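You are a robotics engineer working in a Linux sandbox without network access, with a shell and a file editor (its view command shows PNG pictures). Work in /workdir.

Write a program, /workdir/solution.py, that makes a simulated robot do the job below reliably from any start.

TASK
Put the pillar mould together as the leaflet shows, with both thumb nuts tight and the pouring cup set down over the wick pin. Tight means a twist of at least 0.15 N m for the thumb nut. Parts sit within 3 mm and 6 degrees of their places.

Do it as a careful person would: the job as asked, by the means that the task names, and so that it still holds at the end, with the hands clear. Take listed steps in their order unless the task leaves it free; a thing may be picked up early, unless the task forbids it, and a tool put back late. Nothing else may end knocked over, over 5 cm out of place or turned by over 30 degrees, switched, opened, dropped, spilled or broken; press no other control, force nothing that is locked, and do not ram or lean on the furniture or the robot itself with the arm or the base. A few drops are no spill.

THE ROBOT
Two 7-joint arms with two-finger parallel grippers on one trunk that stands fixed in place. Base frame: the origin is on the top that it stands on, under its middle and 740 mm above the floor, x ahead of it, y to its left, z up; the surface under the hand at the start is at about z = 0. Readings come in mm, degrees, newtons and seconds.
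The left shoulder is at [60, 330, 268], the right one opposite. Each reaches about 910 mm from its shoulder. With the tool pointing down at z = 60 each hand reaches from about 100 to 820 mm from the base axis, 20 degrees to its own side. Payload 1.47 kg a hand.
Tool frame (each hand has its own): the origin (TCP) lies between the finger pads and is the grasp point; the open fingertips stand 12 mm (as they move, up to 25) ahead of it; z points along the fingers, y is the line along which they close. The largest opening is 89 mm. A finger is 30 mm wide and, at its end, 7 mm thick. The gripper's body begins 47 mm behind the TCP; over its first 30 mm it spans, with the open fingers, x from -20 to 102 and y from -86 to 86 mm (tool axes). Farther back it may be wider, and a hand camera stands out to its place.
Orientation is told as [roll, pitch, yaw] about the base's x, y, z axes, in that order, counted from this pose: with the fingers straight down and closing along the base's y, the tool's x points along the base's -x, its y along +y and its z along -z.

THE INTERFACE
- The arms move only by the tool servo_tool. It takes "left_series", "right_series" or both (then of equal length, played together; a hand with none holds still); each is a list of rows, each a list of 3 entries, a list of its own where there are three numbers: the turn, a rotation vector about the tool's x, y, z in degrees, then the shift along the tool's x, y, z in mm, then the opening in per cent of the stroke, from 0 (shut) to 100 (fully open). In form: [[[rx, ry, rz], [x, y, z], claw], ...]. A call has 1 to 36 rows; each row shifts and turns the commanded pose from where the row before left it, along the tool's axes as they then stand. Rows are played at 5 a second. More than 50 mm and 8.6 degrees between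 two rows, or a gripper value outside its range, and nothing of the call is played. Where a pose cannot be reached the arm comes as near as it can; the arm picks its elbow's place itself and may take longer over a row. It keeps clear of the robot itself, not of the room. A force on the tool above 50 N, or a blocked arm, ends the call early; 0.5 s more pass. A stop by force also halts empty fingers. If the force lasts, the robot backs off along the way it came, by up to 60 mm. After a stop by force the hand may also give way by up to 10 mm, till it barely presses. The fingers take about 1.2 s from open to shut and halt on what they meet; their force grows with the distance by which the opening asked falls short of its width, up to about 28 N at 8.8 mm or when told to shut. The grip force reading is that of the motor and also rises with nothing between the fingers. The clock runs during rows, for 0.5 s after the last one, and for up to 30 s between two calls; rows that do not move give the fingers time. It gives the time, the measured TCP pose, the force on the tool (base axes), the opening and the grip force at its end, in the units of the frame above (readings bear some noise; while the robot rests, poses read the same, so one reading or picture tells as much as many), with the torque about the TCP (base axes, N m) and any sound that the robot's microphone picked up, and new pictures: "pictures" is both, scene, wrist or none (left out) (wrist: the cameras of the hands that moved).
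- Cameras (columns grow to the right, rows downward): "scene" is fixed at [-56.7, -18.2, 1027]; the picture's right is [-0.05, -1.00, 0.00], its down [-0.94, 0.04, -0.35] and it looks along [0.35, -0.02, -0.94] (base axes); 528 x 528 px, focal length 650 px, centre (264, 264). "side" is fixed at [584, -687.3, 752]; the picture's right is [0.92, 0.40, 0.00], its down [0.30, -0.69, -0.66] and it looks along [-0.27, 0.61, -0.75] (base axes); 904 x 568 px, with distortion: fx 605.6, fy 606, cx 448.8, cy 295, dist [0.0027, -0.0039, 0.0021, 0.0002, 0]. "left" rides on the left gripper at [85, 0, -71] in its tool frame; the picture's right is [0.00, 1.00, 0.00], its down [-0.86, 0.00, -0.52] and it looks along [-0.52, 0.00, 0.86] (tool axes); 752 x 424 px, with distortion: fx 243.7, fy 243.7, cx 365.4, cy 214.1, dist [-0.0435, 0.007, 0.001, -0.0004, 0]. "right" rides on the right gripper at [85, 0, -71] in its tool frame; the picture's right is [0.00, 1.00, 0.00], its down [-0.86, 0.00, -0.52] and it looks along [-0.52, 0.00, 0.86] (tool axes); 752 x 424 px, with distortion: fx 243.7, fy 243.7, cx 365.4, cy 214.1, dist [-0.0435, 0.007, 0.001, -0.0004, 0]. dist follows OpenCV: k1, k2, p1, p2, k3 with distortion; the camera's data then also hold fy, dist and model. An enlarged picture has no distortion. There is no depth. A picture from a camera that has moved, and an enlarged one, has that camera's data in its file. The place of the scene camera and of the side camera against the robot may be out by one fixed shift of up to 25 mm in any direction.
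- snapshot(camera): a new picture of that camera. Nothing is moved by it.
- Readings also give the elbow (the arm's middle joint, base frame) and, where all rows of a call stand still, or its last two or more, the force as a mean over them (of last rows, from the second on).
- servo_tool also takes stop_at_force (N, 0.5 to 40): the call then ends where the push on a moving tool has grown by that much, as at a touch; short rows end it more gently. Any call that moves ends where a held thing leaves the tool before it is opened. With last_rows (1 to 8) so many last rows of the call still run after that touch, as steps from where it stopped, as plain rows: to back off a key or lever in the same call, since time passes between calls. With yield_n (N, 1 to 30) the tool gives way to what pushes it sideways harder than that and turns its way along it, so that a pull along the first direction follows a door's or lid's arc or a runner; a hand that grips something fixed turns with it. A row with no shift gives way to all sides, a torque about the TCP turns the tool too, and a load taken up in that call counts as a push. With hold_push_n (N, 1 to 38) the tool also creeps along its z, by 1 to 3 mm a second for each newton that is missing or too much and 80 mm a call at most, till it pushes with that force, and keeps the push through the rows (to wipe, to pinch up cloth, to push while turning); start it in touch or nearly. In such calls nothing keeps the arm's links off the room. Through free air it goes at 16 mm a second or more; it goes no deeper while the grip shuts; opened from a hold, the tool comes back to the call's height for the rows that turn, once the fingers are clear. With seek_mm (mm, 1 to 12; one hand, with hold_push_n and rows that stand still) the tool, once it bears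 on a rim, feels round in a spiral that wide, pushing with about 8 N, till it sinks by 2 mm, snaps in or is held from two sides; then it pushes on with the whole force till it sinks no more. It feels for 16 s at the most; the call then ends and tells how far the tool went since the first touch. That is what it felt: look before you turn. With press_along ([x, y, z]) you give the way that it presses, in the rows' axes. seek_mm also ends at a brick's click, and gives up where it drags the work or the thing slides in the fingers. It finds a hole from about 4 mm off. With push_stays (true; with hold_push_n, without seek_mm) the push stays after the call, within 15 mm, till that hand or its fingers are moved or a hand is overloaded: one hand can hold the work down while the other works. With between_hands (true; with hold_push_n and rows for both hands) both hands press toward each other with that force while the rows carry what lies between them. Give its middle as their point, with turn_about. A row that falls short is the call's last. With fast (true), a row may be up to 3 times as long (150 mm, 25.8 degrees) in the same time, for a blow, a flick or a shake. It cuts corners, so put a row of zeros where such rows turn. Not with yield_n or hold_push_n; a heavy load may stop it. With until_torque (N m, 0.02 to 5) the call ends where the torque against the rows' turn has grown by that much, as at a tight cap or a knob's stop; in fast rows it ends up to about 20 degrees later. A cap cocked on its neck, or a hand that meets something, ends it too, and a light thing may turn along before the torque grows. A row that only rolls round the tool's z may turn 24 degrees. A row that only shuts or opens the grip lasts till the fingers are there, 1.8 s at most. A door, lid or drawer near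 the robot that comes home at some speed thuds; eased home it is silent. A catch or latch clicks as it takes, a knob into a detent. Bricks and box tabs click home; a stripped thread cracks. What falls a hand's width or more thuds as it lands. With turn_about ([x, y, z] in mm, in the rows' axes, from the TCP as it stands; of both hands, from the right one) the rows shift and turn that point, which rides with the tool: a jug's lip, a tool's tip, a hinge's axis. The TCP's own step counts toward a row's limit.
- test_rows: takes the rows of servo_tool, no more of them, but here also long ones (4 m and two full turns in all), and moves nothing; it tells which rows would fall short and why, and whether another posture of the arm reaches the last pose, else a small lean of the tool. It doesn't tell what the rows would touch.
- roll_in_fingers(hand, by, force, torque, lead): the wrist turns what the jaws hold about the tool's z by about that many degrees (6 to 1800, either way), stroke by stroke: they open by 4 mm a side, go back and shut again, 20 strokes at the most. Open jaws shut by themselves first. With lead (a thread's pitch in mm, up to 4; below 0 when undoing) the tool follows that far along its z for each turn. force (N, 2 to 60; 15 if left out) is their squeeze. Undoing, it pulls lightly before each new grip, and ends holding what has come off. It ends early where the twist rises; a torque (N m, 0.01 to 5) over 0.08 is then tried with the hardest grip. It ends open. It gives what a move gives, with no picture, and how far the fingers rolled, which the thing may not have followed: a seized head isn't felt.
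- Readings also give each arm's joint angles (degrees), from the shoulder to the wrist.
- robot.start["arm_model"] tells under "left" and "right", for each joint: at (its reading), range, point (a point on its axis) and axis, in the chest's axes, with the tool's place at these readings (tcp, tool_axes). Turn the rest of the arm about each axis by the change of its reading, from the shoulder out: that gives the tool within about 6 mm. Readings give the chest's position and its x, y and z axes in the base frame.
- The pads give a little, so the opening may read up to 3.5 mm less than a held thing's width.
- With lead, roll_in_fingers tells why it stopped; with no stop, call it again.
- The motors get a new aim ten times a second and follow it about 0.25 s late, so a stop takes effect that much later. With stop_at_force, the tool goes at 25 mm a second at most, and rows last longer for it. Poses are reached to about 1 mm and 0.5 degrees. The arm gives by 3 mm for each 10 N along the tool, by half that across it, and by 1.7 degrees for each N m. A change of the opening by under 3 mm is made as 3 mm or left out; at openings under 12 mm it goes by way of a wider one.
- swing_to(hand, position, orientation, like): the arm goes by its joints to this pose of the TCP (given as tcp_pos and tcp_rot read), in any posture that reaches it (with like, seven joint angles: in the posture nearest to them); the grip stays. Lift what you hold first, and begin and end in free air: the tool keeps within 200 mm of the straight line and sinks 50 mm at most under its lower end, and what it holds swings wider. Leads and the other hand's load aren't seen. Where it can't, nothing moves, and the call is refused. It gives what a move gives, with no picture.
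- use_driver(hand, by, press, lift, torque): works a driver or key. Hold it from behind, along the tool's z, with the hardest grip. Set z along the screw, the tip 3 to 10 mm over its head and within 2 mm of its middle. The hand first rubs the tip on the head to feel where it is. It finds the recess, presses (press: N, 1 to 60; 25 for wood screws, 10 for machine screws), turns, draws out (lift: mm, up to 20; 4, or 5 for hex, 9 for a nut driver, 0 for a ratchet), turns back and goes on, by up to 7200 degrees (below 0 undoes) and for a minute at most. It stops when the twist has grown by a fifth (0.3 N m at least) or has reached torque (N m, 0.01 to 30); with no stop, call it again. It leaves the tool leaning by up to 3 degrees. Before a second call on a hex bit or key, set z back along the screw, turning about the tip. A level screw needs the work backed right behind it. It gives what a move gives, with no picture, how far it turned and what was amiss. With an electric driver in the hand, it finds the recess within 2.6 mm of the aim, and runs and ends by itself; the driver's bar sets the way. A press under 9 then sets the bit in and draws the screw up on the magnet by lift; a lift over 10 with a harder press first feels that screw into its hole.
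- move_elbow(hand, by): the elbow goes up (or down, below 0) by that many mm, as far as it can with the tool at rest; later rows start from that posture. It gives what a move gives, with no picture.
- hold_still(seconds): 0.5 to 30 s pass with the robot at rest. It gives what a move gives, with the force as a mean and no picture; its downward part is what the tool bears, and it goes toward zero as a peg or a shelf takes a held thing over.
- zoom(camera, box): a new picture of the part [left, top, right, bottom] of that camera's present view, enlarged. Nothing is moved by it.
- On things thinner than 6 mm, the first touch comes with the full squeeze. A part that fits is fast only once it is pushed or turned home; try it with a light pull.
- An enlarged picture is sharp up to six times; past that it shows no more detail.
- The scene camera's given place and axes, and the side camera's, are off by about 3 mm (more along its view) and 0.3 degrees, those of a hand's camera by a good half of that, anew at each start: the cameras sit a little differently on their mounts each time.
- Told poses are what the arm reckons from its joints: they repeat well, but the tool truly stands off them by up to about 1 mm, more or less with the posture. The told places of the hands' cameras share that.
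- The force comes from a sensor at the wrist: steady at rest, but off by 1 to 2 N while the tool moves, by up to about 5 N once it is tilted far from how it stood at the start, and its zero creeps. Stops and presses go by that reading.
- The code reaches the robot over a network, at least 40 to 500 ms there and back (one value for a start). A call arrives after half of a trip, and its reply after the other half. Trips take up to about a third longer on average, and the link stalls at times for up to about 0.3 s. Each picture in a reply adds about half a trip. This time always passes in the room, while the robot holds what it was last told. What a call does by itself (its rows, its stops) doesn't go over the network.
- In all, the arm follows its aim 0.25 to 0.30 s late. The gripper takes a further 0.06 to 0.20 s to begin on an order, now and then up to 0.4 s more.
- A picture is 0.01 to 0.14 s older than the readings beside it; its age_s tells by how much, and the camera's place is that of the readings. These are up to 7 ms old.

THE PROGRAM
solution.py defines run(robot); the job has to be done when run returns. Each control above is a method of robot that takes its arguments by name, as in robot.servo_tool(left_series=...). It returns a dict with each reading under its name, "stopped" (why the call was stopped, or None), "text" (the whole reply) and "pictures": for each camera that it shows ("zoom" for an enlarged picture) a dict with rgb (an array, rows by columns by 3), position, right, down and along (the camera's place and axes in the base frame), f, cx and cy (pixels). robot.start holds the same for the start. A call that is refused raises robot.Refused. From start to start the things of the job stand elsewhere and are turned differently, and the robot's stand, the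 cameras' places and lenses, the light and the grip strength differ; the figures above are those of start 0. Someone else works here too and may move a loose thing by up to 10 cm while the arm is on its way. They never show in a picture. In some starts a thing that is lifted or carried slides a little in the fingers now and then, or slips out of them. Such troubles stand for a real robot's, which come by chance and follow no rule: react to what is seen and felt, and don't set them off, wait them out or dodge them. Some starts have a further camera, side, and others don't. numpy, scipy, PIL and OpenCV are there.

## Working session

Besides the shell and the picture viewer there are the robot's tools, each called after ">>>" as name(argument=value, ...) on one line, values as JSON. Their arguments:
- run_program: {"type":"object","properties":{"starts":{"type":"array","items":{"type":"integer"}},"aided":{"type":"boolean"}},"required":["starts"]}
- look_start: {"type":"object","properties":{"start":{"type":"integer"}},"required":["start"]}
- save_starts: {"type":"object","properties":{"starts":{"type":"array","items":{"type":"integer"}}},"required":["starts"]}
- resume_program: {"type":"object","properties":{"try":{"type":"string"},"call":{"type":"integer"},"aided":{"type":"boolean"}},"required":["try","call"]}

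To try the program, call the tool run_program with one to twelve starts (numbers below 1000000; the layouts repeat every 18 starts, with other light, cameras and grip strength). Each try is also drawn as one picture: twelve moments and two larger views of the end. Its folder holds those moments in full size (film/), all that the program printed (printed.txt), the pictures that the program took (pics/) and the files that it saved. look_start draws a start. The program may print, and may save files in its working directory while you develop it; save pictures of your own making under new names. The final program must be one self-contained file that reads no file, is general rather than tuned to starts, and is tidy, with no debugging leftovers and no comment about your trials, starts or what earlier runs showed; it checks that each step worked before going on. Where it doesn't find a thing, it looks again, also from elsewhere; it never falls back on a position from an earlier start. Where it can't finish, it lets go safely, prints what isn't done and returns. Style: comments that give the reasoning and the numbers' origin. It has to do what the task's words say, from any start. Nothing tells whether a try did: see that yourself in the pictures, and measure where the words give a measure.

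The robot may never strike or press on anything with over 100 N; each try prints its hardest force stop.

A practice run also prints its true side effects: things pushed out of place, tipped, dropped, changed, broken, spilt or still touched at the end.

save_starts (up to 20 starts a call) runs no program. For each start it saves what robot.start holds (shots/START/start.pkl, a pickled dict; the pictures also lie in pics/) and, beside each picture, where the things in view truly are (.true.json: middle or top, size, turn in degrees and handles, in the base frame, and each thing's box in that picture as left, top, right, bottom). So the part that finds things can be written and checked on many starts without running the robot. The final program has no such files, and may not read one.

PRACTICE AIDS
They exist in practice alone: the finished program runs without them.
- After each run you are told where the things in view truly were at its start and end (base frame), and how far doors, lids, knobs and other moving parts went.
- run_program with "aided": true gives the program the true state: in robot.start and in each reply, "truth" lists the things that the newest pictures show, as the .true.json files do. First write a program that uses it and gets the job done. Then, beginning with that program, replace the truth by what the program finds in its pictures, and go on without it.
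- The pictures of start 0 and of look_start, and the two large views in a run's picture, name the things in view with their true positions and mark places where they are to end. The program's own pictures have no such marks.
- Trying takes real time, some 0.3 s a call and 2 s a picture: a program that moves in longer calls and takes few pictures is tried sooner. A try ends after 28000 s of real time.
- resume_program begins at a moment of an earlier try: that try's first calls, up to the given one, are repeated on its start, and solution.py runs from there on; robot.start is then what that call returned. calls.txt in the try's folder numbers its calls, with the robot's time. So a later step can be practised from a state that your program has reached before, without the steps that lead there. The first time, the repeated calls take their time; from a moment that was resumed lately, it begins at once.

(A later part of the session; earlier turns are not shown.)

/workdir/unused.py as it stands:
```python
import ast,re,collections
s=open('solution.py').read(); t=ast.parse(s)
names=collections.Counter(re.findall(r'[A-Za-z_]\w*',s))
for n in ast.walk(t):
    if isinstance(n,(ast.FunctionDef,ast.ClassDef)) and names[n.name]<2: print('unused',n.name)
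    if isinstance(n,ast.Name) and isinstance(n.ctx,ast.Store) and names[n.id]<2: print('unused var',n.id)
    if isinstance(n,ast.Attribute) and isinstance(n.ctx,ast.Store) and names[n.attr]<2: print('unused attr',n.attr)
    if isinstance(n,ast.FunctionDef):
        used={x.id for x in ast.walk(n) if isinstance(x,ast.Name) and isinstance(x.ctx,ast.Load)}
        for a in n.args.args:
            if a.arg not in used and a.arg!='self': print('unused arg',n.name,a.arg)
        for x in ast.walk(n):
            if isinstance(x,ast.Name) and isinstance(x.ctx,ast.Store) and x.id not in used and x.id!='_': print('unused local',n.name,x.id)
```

```bash
cd /workdir && ls && wc -l src/*.py && cat build.sh && awk 'length>100' src/*.py | head && python3 unused.py
```

```text
D
L
build.sh
chk.py
dbg.py
dev.py
drop.py
e.py
ed.py
exp_base.py
final_a.py
k1.py
m1.pkl
m1.py
m1f.py
m2.py
meas.py
mont.py
o1.txt
o2.txt
pics
runs
shots
shv.py
solution.py
src
src_015
src_028
src_032
src_046
src_049
src_056
start0
t1.py
t10.py
t11.py
t12.py
t13.py
t14.py
t15.py
t16.py
t17.py
t18.py
t19.py
t2.py
t20.py
t21.py
t22.py
t23.py
t24.py
t25.py
t26.py
t27.py
t28.py
t29.py
t3.py
t30.py
t31.py
t32.py
t4.py
t5.py
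t6.py
t7.py
t8.py
t9.py
unused.py
v
vt.py
xp1.py
xp2.py
xp3.py
   124 src/10_head.py
   247 src/20_shapes.py
   586 src/30_vision.py
   262 src/40_motion.py
   496 src/50_bench.py
   133 src/60_rig.py
   383 src/70_scout.py
   372 src/80_job.py
  2603 total
#!/bin/bash
cd /workdir
python3 - "$@" <<'PY'
import glob,sys
text="\n\n\n".join(open(f).read().strip("\n") for f in sorted(glob.glob("src/*.py")))+"\n"
for extra in sys.argv[1:]: text+=open(extra+".py").read()
open("solution.py","w").write(text); compile(text,"solution.py","exec"); print(len(text.splitlines()),"lines")
PY
unused arg _fall job
unused __getattr__
```

```bash
cd /workdir; ./L 61_98 | tail -40 | cut -c1-200
```

```text
   fit862 examine<doubt thumb nut (369.80,3.25,12.78) yaw 98.43 tilt 43.18 share 0.57 moved (-5.6,-0.2,-5.9) (1.9,-1.6,-1.6)
   fit863 examine<doubt thumb nut (371.64,3.40,24.01) yaw 42.08 tilt 90.09 share 0.49 moved (-3.7,-0.1,2.6) (0.1,0.1,2.1)
   fit864 examine<doubt thumb nut (371.69,3.33,24.29) yaw 40.66 tilt 89.74 share 0.50 moved (-3.7,-0.1,2.8) (-0.2,-0.2,0.7)
   fit865 examine<doubt thumb nut (372.00,1.84,18.88) yaw -139.56 tilt 158.30 share 0.53 moved (-3.4,-1.6,-2.5) (-18.5,-14.3,0.6)
   fit866 examine<doubt thumb nut (371.18,3.23,15.61) yaw 160.00 tilt 179.96 share 0.88 moved (-4.2,-0.2,-0.4) (0.0,-0.0,0.0)
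   fit867 examine<doubt thumb nut (373.58,2.82,16.13) yaw 55.17 tilt 133.50 share 0.48 moved (-1.8,0.3,-2.8) (-2.8,-22.6,-2.5)
   fit868 examine<doubt thumb nut (373.72,3.67,15.83) yaw -90.19 tilt 130.35 share 0.41 moved (-1.4,-0.5,-4.7) (0.6,-17.4,2.2)
   fit869 examine<doubt thumb nut (375.00,2.39,19.12) yaw 77.29 tilt 90.05 share 0.40 moved (-0.0,-1.2,-2.9) (-0.0,-0.1,-10.8)
   fit870 examine<doubt thumb nut (374.19,2.79,17.15) yaw 90.15 tilt 104.56 share 0.43 moved (-0.8,-0.8,-4.8) (-0.6,-8.5,2.7)
   fit871 examine<doubt thumb nut (374.17,4.49,14.61) yaw 113.57 tilt 90.07 share 0.44 moved (-1.2,0.1,-3.8) (0.0,-0.1,0.6)
   fit872 examine<doubt thumb nut (374.75,4.81,15.12) yaw 107.18 tilt 100.71 share 0.38 moved (-0.6,0.5,-3.3) (4.7,-11.1,-1.3)
   fit873 examine<doubt thumb nut (371.39,2.04,11.78) yaw 173.73 tilt 39.35 share 0.56 moved (-2.3,0.2,-5.4) (15.0,14.4,-3.6)
   fit874 examine<doubt thumb nut (371.85,2.22,19.30) yaw -128.99 tilt 143.57 share 0.56 moved (-2.6,0.3,-1.1) (-8.4,-10.5,2.2)
   fit875 examine<doubt thumb nut (371.17,3.23,15.60) yaw 160.00 tilt 179.96 share 0.89 moved (-0.0,-0.0,-0.0) (0.0,-0.0,-0.0)
   NOTED examine<doubt thumb nut (371.17,3.23,15.60) yaw 160.00 tilt 179.96 truth [([371.0, 3.0, 16.0], -68.0, 180), ([313.0, -26.0, 122.0], 19.0, 0)]
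   STAGING thumb nut (371.17,3.23,15.60) yaw 160.00 tilt 179.96 -> none cpu 15
Setback while trying to fit the second thumb nut: no hand gets at the thumb nut.
   fit877 find_base<recover mould base (314.84,29.45,69.43) yaw -90.22 tilt 0.27 share 0.85 moved (-0.1,-0.3,-0.1) (-0.0,-0.3,0.0)
   fit878 review<recognise pouring cup (288.10,285.51,24.42) yaw -0.06 tilt 0.17 share 0.98 moved (-0.1,0.3,-0.1) (-0.1,-0.1,-0.0)
   NOTED recognise<survey pouring cup (288.10,285.51,24.42) yaw -0.06 tilt 0.17 truth [([288.0, 286.0, 25.0], 157.0, 0)]
   fit879 review<recognise thumb nut (371.29,3.15,15.52) yaw 160.01 tilt 179.85 share 0.81 moved (0.1,-0.1,-0.1) (0.1,0.1,0.0)
   fit880 review<recognise thumb nut (371.27,3.14,15.39) yaw 160.00 tilt 179.10 share 0.83 moved (0.1,-0.1,-0.2) (0.6,0.7,0.0)
   fit881 review<recognise thumb nut (371.55,3.01,15.53) yaw 160.01 tilt 179.71 share 0.79 moved (0.3,-0.1,0.0) (0.0,0.1,0.0)
   NOTED recognise<survey thumb nut (371.29,3.15,15.52) yaw 160.01 tilt 179.85 truth [([371.0, 3.0, 16.0], -68.0, 180), ([313.0, -26.0, 122.0], 19.0, 0)]
   STAGING thumb nut (371.29,3.15,15.52) yaw 160.01 tilt 179.85 -> none cpu 14
Setback while trying to fit the second thumb nut: no hand gets at the thumb nut.
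   fit883 find_base<recover mould base (314.74,29.60,69.28) yaw -90.28 tilt 0.30 share 0.85 moved (-0.1,0.1,-0.2) (-0.0,-0.3,-0.1)
   fit884 review<recognise pouring cup (288.11,285.50,24.43) yaw -0.06 tilt 0.17 share 0.98 moved (0.0,-0.0,0.0) (-0.1,-0.1,-0.0)
   NOTED recognise<survey pouring cup (288.11,285.50,24.43) yaw -0.06 tilt 0.17 truth [([288.0, 286.0, 25.0], 157.0, 0)]
   fit885 review<recognise thumb nut (371.30,3.14,15.45) yaw 159.99 tilt 179.77 share 0.82 moved (0.0,-0.0,-0.1) (0.1,0.2,-0.0)
   fit886 review<recognise thumb nut (371.29,3.16,15.35) yaw 160.01 tilt 178.97 share 0.83 moved (0.0,0.0,-0.2) (0.7,0.5,-0.0)
   fit887 review<recognise thumb nut (371.52,2.97,15.48) yaw 159.99 tilt 179.66 share 0.73 moved (0.2,-0.2,0.0) (-0.0,0.1,0.0)
   fit888 review<recognise thumb nut (371.22,3.24,15.53) yaw 160.00 tilt 179.93 share 0.73 moved (-0.1,0.1,0.0) (0.0,0.1,-0.0)
   fit889 review<recognise thumb nut (371.21,3.25,15.51) yaw 160.01 tilt 179.75 share 0.72 moved (-0.1,0.1,-0.0) (-0.1,0.1,0.0)
   fit890 review<recognise thumb nut (372.42,3.39,15.25) yaw 160.00 tilt 179.61 share 0.75 moved (1.2,0.1,-0.3) (0.1,0.3,-0.0)
   NOTED recognise<survey thumb nut (371.22,3.24,15.53) yaw 160.00 tilt 179.93 truth [([371.0, 3.0, 16.0], -68.0, 180), ([313.0, -26.0, 122.0], 19.0, 0)]
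   STAGING thumb nut (371.22,3.24,15.53) yaw 160.00 tilt 179.93 -> none cpu 14
Setback while trying to fit the second thumb nut: no hand gets at the thumb nut.
Giving up: too many setbacks. Not done: fit the second thumb nut, tighten the second thumb nut, fit the pouring cup, check the wick pin.
cpu 1114 pictures 354 calls 963
```

```bash
cd /workdir && ./build.sh && cp solution.py final_b.py && cp -r src src_062 && tail -25 solution.py
```

```text
2611 lines
                        scout.inspect(step, fitted[step])
        self.unsure = False

    def account_for(self, step):
        """If the step's part is missing, look for it on its seat and then all over."""
        scout = self.scout
        for seat in self.free_seats(step)[:1 + (step.shape is HALF)]:
            if scout.missing(step.shape):
                scout.inspect(step, seat)
        if scout.missing(step.shape) and scout.vain_hunts < MOST_HUNTS:
            scout.hunt(step.shape)
        return not scout.missing(step.shape)

    def withdraw(self):
        """Leave with the hands empty and clear, whatever has happened."""
        for action in (self.empty_hands, self.empty_hands,
                       *(functools.partial(self.rig.park, hand) for hand in self.hands)):
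            try:
                action()
            except (Setback, self.robot.Refused) as setback:
                print(f"Setback while withdrawing: {setback}.")


def run(robot):
    Job(robot).run()
```

>>> run_program(starts=[212,213,214,215,216,217,218,219,220,221,222,223])

```text
start 212: the program ran to its end; ended at 1154 s after 476 calls; force stops 0; side effects: none; picture: runs/062_start212/film.png
truly, at the start (base frame, mm): wick pin middle [363.0, 230.0, 75.0], turned -90.0 degrees; mould half middle [185.0, 273.0, 49.0], turned -46.0 degrees; mould half middle [167.0, 145.0, 49.0], turned -90.0 degrees; clamp collar middle [248.0, -140.0, 21.0], turned -90.0 degrees; top plate middle [353.0, -140.0, 21.0], turned -90.0 degrees; pouring cup middle [374.0, 393.0, 25.0], turned -141.0 degrees; thumb nut middle [412.0, 14.0, 16.0], turned -101.0 degrees; thumb nut middle [434.0, -247.0, 16.0], turned -142.0 degrees; pillar mould leaflet middle [595.0, 104.0, 133.0], turned -89.0 degrees; mould base middle [313.0, 80.0, 70.0], turned -90.0 degrees; grey work board middle [323.0, 80.0, 17.0], turned -90.0 degrees
truly, at the end (base frame, mm): wick pin middle [313.0, 80.0, 75.0], turned -129.0 degrees; mould half middle [324.0, 80.0, 67.0], turned -90.0 degrees; mould half middle [302.0, 80.0, 67.0], turned 90.0 degrees; clamp collar middle [313.0, 80.0, 71.0], turned -90.0 degrees; top plate middle [313.0, 80.0, 111.0], turned 90.0 degrees; pouring cup middle [313.0, 80.0, 124.0], turned 99.0 degrees; thumb nut middle [313.0, 24.0, 122.0], turned -79.0 degrees; thumb nut middle [313.0, 136.0, 122.0], turned -127.0 degrees
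The mould is put together, both nuts are tight and the cup is on.

start 213: the program ran to its end; ended at 969 s after 487 calls; force stops 0; side effects: none; picture: runs/062_start213/film.png
truly, at the start (base frame, mm): wick pin middle [363.0, 230.0, 75.0], turned -90.0 degrees; mould half middle [182.0, -72.0, 49.0], turned -128.0 degrees; mould half middle [149.0, 13.0, 17.0], turned -15.0 degrees; clamp collar middle [248.0, -140.0, 21.0], turned -90.0 degrees; top plate middle [353.0, -140.0, 21.0], turned -90.0 degrees; pouring cup middle [425.0, 397.0, 25.0], turned 158.0 degrees; thumb nut middle [436.0, -7.0, 16.0], turned 72.0 degrees; thumb nut middle [467.0, -246.0, 16.0], turned -60.0 degrees; mould base middle [313.0, 80.0, 70.0], turned -90.0 degrees; grey work board middle [323.0, 80.0, 17.0], turned -90.0 degrees; pillar mould leaflet middle [590.0, 80.0, 133.0], turned -90.0 degrees
truly, at the end (base frame, mm): wick pin middle [313.0, 80.0, 75.0], turned -120.0 degrees; mould half middle [325.0, 80.0, 67.0], turned -90.0 degrees; mould half middle [302.0, 80.0, 67.0], turned 90.0 degrees; clamp collar middle [313.0, 80.0, 71.0], turned -90.0 degrees; top plate middle [313.0, 80.0, 111.0], turned -90.0 degrees; pouring cup middle [313.0, 81.0, 124.0], turned 99.0 degrees; thumb nut middle [313.0, 136.0, 122.0], turned 81.0 degrees; thumb nut middle [313.0, 24.0, 122.0], turned -49.0 degrees
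The mould is put together, both nuts are tight and the cup is on.

start 214: the program ran to its end; ended at 1344 s after 640 calls; force stops 0; side effects: none; picture: runs/062_start214/film.png
truly, at the start (base frame, mm): wick pin middle [363.0, 130.0, 75.0], turned -90.0 degrees; mould half middle [205.0, 46.0, 49.0], turned 154.0 degrees; mould half middle [186.0, 189.0, 49.0], turned -45.0 degrees; clamp collar middle [248.0, -240.0, 21.0], turned -90.0 degrees; top plate middle [353.0, -240.0, 21.0], turned -90.0 degrees; pouring cup middle [410.0, 225.0, 25.0], turned -105.0 degrees; thumb nut middle [447.0, -15.0, 16.0], turned 105.0 degrees; thumb nut middle [471.0, -273.0, 16.0], turned 17.0 degrees; pillar mould leaflet middle [601.0, -59.0, 133.0], turned -90.0 degrees; mould base middle [313.0, -20.0, 70.0], turned -90.0 degrees; grey work board middle [323.0, -20.0, 17.0], turned -90.0 degrees
truly, at the end (base frame, mm): wick pin middle [313.0, -20.0, 75.0], turned -120.0 degrees; mould half middle [303.0, -20.0, 67.0], turned 90.0 degrees; mould half middle [325.0, -20.0, 67.0], turned -90.0 degrees; clamp collar middle [314.0, -20.0, 71.0], turned -90.0 degrees; top plate middle [313.0, -20.0, 111.0], turned 90.0 degrees; pouring cup middle [313.0, -20.0, 124.0], turned 45.0 degrees; thumb nut middle [313.0, 36.0, 122.0], turned -5.0 degrees; thumb nut middle [313.0, -76.0, 122.0], turned 147.0 degrees
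Setback while trying to fit the first thumb nut: the thumb nut has slipped out of the fingers.
Setback while trying to fit the second thumb nut: the thumb nut has slipped out of the fingers.
Setback while trying to fit the second thumb nut: the right arm fell short of a pose.
Setback while trying to fit the second thumb nut: the right arm fell short of a pose.
Setback while trying to fit the second thumb nut: the right arm fell short of a pose.
The mould is put together, both nuts are tight and the cup is on.

start 215: the program ran to its end; ended at 1046 s after 481 calls; force stops 0; side effects: none; picture: runs/062_start215/film.png
truly, at the start (base frame, mm): wick pin middle [363.0, 80.0, 75.0], turned -90.0 degrees; mould half middle [266.0, 268.0, 49.0], turned 75.0 degrees; mould half middle [172.0, -18.0, 49.0], turned 160.0 degrees; clamp collar middle [248.0, -290.0, 21.0], turned -90.0 degrees; top plate middle [353.0, -290.0, 21.0], turned -90.0 degrees; pouring cup middle [274.0, 169.0, 25.0], turned 178.0 degrees; thumb nut middle [435.0, -76.0, 16.0], turned 118.0 degrees; thumb nut middle [357.0, -392.0, 16.0], turned -23.0 degrees; mould base middle [313.0, -70.0, 70.0], turned -90.0 degrees; grey work board middle [323.0, -70.0, 17.0], turned -90.0 degrees; pillar mould leaflet middle [594.0, -70.0, 133.0], turned -89.0 degrees
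truly, at the end (base frame, mm): wick pin middle [312.0, -70.0, 75.0], turned -120.0 degrees; mould half middle [302.0, -70.0, 67.0], turned 90.0 degrees; mould half middle [324.0, -70.0, 67.0], turned -90.0 degrees; clamp collar middle [313.0, -70.0, 71.0], turned 90.0 degrees; top plate middle [313.0, -69.0, 111.0], turned -90.0 degrees; pouring cup middle [313.0, -69.0, 124.0], turned 148.0 degrees; thumb nut middle [312.0, -126.0, 122.0], turned 97.0 degrees; thumb nut middle [313.0, -14.0, 122.0], turned 9.0 degrees
Setback while trying to fit the second mould half: the left arm has no posture for a pose.
Setback while trying to fit the second mould half: the left arm has no posture for a pose.
The mould is put together, both nuts are tight and the cup is on.

start 216: the program ran to its end; ended at 1090 s after 428 calls; force stops 0; side effects: none; picture: runs/062_start216/film.png
truly, at the start (base frame, mm): wick pin middle [413.0, 80.0, 75.0], turned -90.0 degrees; mould half middle [295.0, 269.0, 49.0], turned 142.0 degrees; mould half middle [234.0, -104.0, 49.0], turned -166.0 degrees; clamp collar middle [298.0, -290.0, 21.0], turned -90.0 degrees; top plate middle [403.0, -290.0, 21.0], turned -90.0 degrees; pouring cup middle [461.0, 184.0, 25.0], turned 28.0 degrees; thumb nut middle [457.0, -33.0, 16.0], turned 145.0 degrees; thumb nut middle [491.0, -408.0, 16.0], turned 124.0 degrees; pillar mould leaflet middle [646.0, -57.0, 133.0], turned -90.0 degrees; mould base middle [363.0, -70.0, 70.0], turned -90.0 degrees; grey work board middle [373.0, -70.0, 17.0], turned -90.0 degrees
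truly, at the end (base frame, mm): wick pin middle [363.0, -70.0, 75.0], turned -79.0 degrees; mould half middle [352.0, -70.0, 67.0], turned 89.0 degrees; mould half middle [375.0, -71.0, 67.0], turned -90.0 degrees; clamp collar middle [363.0, -71.0, 71.0], turned -90.0 degrees; top plate middle [363.0, -70.0, 111.0], turned 89.0 degrees; pouring cup middle [363.0, -70.0, 124.0], turned 82.0 degrees; thumb nut middle [364.0, -14.0, 122.0], turned -86.0 degrees; thumb nut middle [362.0, -126.0, 122.0], turned 160.0 degrees
The mould is put together, both nuts are tight and the cup is on.

start 217: the program ran to its end; ended at 1056 s after 488 calls; force stops 0; side effects: none; picture: runs/062_start217/film.png
truly, at the start (base frame, mm): wick pin middle [413.0, 180.0, 75.0], turned -90.0 degrees; mould half middle [223.0, -45.0, 49.0], turned -137.0 degrees; mould half middle [224.0, 248.0, 49.0], turned 103.0 degrees; clamp collar middle [298.0, -190.0, 21.0], turned -90.0 degrees; top plate middle [403.0, -190.0, 21.0], turned -90.0 degrees; pouring cup middle [349.0, 339.0, 25.0], turned -142.0 degrees; thumb nut middle [495.0, -86.0, 16.0], turned -179.0 degrees; thumb nut middle [540.0, -253.0, 12.0], turned 96.0 degrees; mould base middle [363.0, 30.0, 70.0], turned -90.0 degrees; grey work board middle [373.0, 30.0, 17.0], turned -90.0 degrees; pillar mould leaflet middle [649.0, 34.0, 133.0], turned -90.0 degrees
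truly, at the end (base frame, mm): wick pin middle [363.0, 30.0, 75.0], turned -120.0 degrees; mould half middle [374.0, 30.0, 67.0], turned -90.0 degrees; mould half middle [352.0, 30.0, 67.0], turned 89.0 degrees; clamp collar middle [363.0, 30.0, 71.0], turned -91.0 degrees; top plate middle [362.0, 30.0, 111.0], turned -91.0 degrees; pouring cup middle [362.0, 30.0, 124.0], turned -52.0 degrees; thumb nut middle [362.0, -26.0, 122.0], turned 159.0 degrees; thumb nut middle [363.0, 86.0, 122.0], turned -164.0 degrees
The mould is put together, both nuts are tight and the cup is on.

start 218: the program ran to its end; ended at 1003 s after 505 calls; force stops 0; side effects: none; picture: runs/062_start218/film.png
truly, at the start (base frame, mm): wick pin middle [363.0, 230.0, 75.0], turned -90.0 degrees; mould half middle [252.0, 414.0, 49.0], turned -14.0 degrees; mould half middle [207.0, 122.0, 49.0], turned -76.0 degrees; clamp collar middle [248.0, -140.0, 21.0], turned -90.0 degrees; top plate middle [353.0, -140.0, 21.0], turned -90.0 degrees; pouring cup middle [384.0, 308.0, 25.0], turned -46.0 degrees; thumb nut middle [422.0, 8.0, 16.0], turned 140.0 degrees; thumb nut middle [355.0, -238.0, 16.0], turned -66.0 degrees; mould base middle [313.0, 80.0, 70.0], turned -90.0 degrees; pillar mould leaflet middle [590.0, 80.0, 133.0], turned -90.0 degrees; grey work board middle [323.0, 80.0, 17.0], turned -90.0 degrees
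truly, at the end (base frame, mm): wick pin middle [313.0, 79.0, 75.0], turned -120.0 degrees; mould half middle [323.0, 79.0, 67.0], turned -90.0 degrees; mould half middle [301.0, 79.0, 67.0], turned 90.0 degrees; clamp collar middle [312.0, 80.0, 71.0], turned -90.0 degrees; top plate middle [313.0, 79.0, 111.0], turned 90.0 degrees; pouring cup middle [313.0, 79.0, 124.0], turned -75.0 degrees; thumb nut middle [313.0, 135.0, 122.0], turned 163.0 degrees; thumb nut middle [313.0, 23.0, 122.0], turned -20.0 degrees
The mould is put together, both nuts are tight and the cup is on.

start 219: the program ran to its end; ended at 946 s after 465 calls; force stops 0; side effects: none; picture: runs/062_start219/film.png
truly, at the start (base frame, mm): wick pin middle [413.0, 230.0, 75.0], turned -90.0 degrees; mould half middle [259.0, 242.0, 49.0], turned 48.0 degrees; mould half middle [250.0, 321.0, 49.0], turned -33.0 degrees; clamp collar middle [298.0, -140.0, 21.0], turned -90.0 degrees; top plate middle [403.0, -140.0, 21.0], turned -90.0 degrees; pouring cup middle [330.0, 325.0, 25.0], turned -125.0 degrees; thumb nut middle [499.0, -26.0, 16.0], turned 152.0 degrees; thumb nut middle [531.0, -190.0, 16.0], turned -22.0 degrees; pillar mould leaflet middle [644.0, 102.0, 133.0], turned -91.0 degrees; mould base middle [363.0, 80.0, 70.0], turned -90.0 degrees; grey work board middle [373.0, 80.0, 17.0], turned -90.0 degrees
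truly, at the end (base frame, mm): wick pin middle [363.0, 78.0, 75.0], turned -120.0 degrees; mould half middle [374.0, 79.0, 67.0], turned -90.0 degrees; mould half middle [351.0, 78.0, 67.0], turned 90.0 degrees; clamp collar middle [363.0, 79.0, 71.0], turned -90.0 degrees; top plate middle [363.0, 79.0, 111.0], turned 90.0 degrees; pouring cup middle [363.0, 79.0, 124.0], turned -36.0 degrees; thumb nut middle [363.0, 22.0, 122.0], turned 11.0 degrees; thumb nut middle [362.0, 134.0, 122.0], turned 50.0 degrees
The mould is put together, both nuts are tight and the cup is on.

start 220: the program ran to its end; ended at 1205 s after 540 calls; force stops 0; side effects: none; picture: runs/062_start220/film.png
truly, at the start (base frame, mm): wick pin middle [413.0, 230.0, 75.0], turned -90.0 degrees; mould half middle [239.0, -8.0, 49.0], turned 100.0 degrees; mould half middle [159.0, 262.0, 11.0], turned 56.0 degrees; clamp collar middle [298.0, -140.0, 21.0], turned -90.0 degrees; top plate middle [403.0, -140.0, 21.0], turned -90.0 degrees; pouring cup middle [401.0, 361.0, 25.0], turned 139.0 degrees; thumb nut middle [452.0, 187.0, 16.0], turned 151.0 degrees; thumb nut middle [460.0, -192.0, 16.0], turned -136.0 degrees; pillar mould leaflet middle [646.0, 83.0, 133.0], turned -92.0 degrees; mould base middle [363.0, 80.0, 70.0], turned -90.0 degrees; grey work board middle [373.0, 80.0, 17.0], turned -90.0 degrees
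truly, at the end (base frame, mm): wick pin middle [363.0, 80.0, 75.0], turned -120.0 degrees; mould half middle [373.0, 79.0, 67.0], turned -91.0 degrees; mould half middle [351.0, 79.0, 67.0], turned 89.0 degrees; clamp collar middle [363.0, 79.0, 71.0], turned -91.0 degrees; top plate middle [363.0, 79.0, 111.0], turned 89.0 degrees; pouring cup middle [362.0, 80.0, 124.0], turned 108.0 degrees; thumb nut middle [364.0, 136.0, 122.0], turned 41.0 degrees; thumb nut middle [362.0, 24.0, 122.0], turned -156.0 degrees
Setback while trying to fit the second mould half: the right arm finds no way to a pose.
Setback while trying to fit the second mould half: the right arm finds no way to a pose.
The mould is put together, both nuts are tight and the cup is on.

start 221: the program ran to its end; ended at 1157 s after 473 calls; force stops 0; side effects: none; picture: runs/062_start221/film.png
truly, at the start (base frame, mm): wick pin middle [413.0, 230.0, 75.0], turned -90.0 degrees; mould half middle [250.0, 39.0, 49.0], turned 99.0 degrees; mould half middle [240.0, 387.0, 49.0], turned -125.0 degrees; clamp collar middle [298.0, -140.0, 21.0], turned -90.0 degrees; top plate middle [403.0, -140.0, 21.0], turned -90.0 degrees; pouring cup middle [514.0, 359.0, 25.0], turned 116.0 degrees; thumb nut middle [442.0, 161.0, 16.0], turned -58.0 degrees; thumb nut middle [433.0, -249.0, 16.0], turned -17.0 degrees; pillar mould leaflet middle [650.0, 77.0, 133.0], turned -90.0 degrees; mould base middle [363.0, 80.0, 70.0], turned -90.0 degrees; grey work board middle [373.0, 80.0, 17.0], turned -90.0 degrees
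truly, at the end (base frame, mm): wick pin middle [363.0, 80.0, 75.0], turned -120.0 degrees; mould half middle [351.0, 80.0, 67.0], turned 90.0 degrees; mould half middle [373.0, 80.0, 67.0], turned -90.0 degrees; clamp collar middle [363.0, 80.0, 71.0], turned -90.0 degrees; top plate middle [362.0, 80.0, 111.0], turned 89.0 degrees; pouring cup middle [363.0, 79.0, 124.0], turned -36.0 degrees; thumb nut middle [363.0, 136.0, 122.0], turned -14.0 degrees; thumb nut middle [362.0, 24.0, 122.0], turned -9.0 degrees
The mould is put together, both nuts are tight and the cup is on.

start 222: the program ran to its end; ended at 995 s after 445 calls; force stops 0; side effects: none; picture: runs/062_start222/film.png
truly, at the start (base frame, mm): wick pin middle [413.0, 30.0, 75.0], turned -90.0 degrees; mould half middle [261.0, -64.0, 49.0], turned 117.0 degrees; mould half middle [251.0, 164.0, 49.0], turned 131.0 degrees; clamp collar middle [298.0, -340.0, 21.0], turned -90.0 degrees; top plate middle [403.0, -340.0, 21.0], turned -90.0 degrees; pouring cup middle [506.0, 161.0, 25.0], turned -80.0 degrees; thumb nut middle [488.0, -47.0, 16.0], turned 89.0 degrees; thumb nut middle [483.0, -410.0, 16.0], turned -117.0 degrees; mould base middle [363.0, -120.0, 70.0], turned -90.0 degrees; grey work board middle [373.0, -120.0, 17.0], turned -90.0 degrees; pillar mould leaflet middle [650.0, -112.0, 133.0], turned -91.0 degrees
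truly, at the end (base frame, mm): wick pin middle [363.0, -120.0, 75.0], turned -91.0 degrees; mould half middle [351.0, -120.0, 67.0], turned 90.0 degrees; mould half middle [374.0, -120.0, 67.0], turned -90.0 degrees; clamp collar middle [363.0, -120.0, 71.0], turned 90.0 degrees; top plate middle [363.0, -120.0, 111.0], turned -91.0 degrees; pouring cup middle [363.0, -121.0, 124.0], turned -105.0 degrees; thumb nut middle [363.0, -64.0, 122.0], turned 99.0 degrees; thumb nut middle [363.0, -176.0, 122.0], turned -78.0 degrees
The mould is put together, both nuts are tight and the cup is on.

start 223: the program ran to its end; ended at 1012 s after 510 calls; force stops 0; side effects: none; picture: runs/062_start223/film.png
truly, at the start (base frame, mm): wick pin middle [413.0, 80.0, 75.0], turned -90.0 degrees; mould half middle [221.0, -116.0, 49.0], turned -45.0 degrees; mould half middle [230.0, 19.0, 49.0], turned -17.0 degrees; clamp collar middle [298.0, -290.0, 21.0], turned -90.0 degrees; top plate middle [403.0, -290.0, 21.0], turned -90.0 degrees; pouring cup middle [368.0, 150.0, 25.0], turned -46.0 degrees; thumb nut middle [506.0, -34.0, 16.0], turned 52.0 degrees; thumb nut middle [410.0, -403.0, 16.0], turned 47.0 degrees; mould base middle [363.0, -70.0, 70.0], turned -90.0 degrees; grey work board middle [373.0, -70.0, 17.0], turned -90.0 degrees; pillar mould leaflet middle [640.0, -70.0, 133.0], turned -90.0 degrees
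truly, at the end (base frame, mm): wick pin middle [363.0, -70.0, 75.0], turned -90.0 degrees; mould half middle [352.0, -70.0, 67.0], turned 90.0 degrees; mould half middle [374.0, -70.0, 67.0], turned -90.0 degrees; clamp collar middle [363.0, -70.0, 71.0], turned -90.0 degrees; top plate middle [363.0, -70.0, 111.0], turned -90.0 degrees; pouring cup middle [363.0, -70.0, 124.0], turned -46.0 degrees; thumb nut middle [363.0, -126.0, 122.0], turned -147.0 degrees; thumb nut middle [363.0, -14.0, 122.0], turned 108.0 degrees
Setback while trying to fit the first mould half: the mould half has slipped out of the fingers.
Setback while trying to tighten the first thumb nut: the first thumb nut has not come down tight on the plate.
The mould is put together, both nuts are tight and the cup is on.
```

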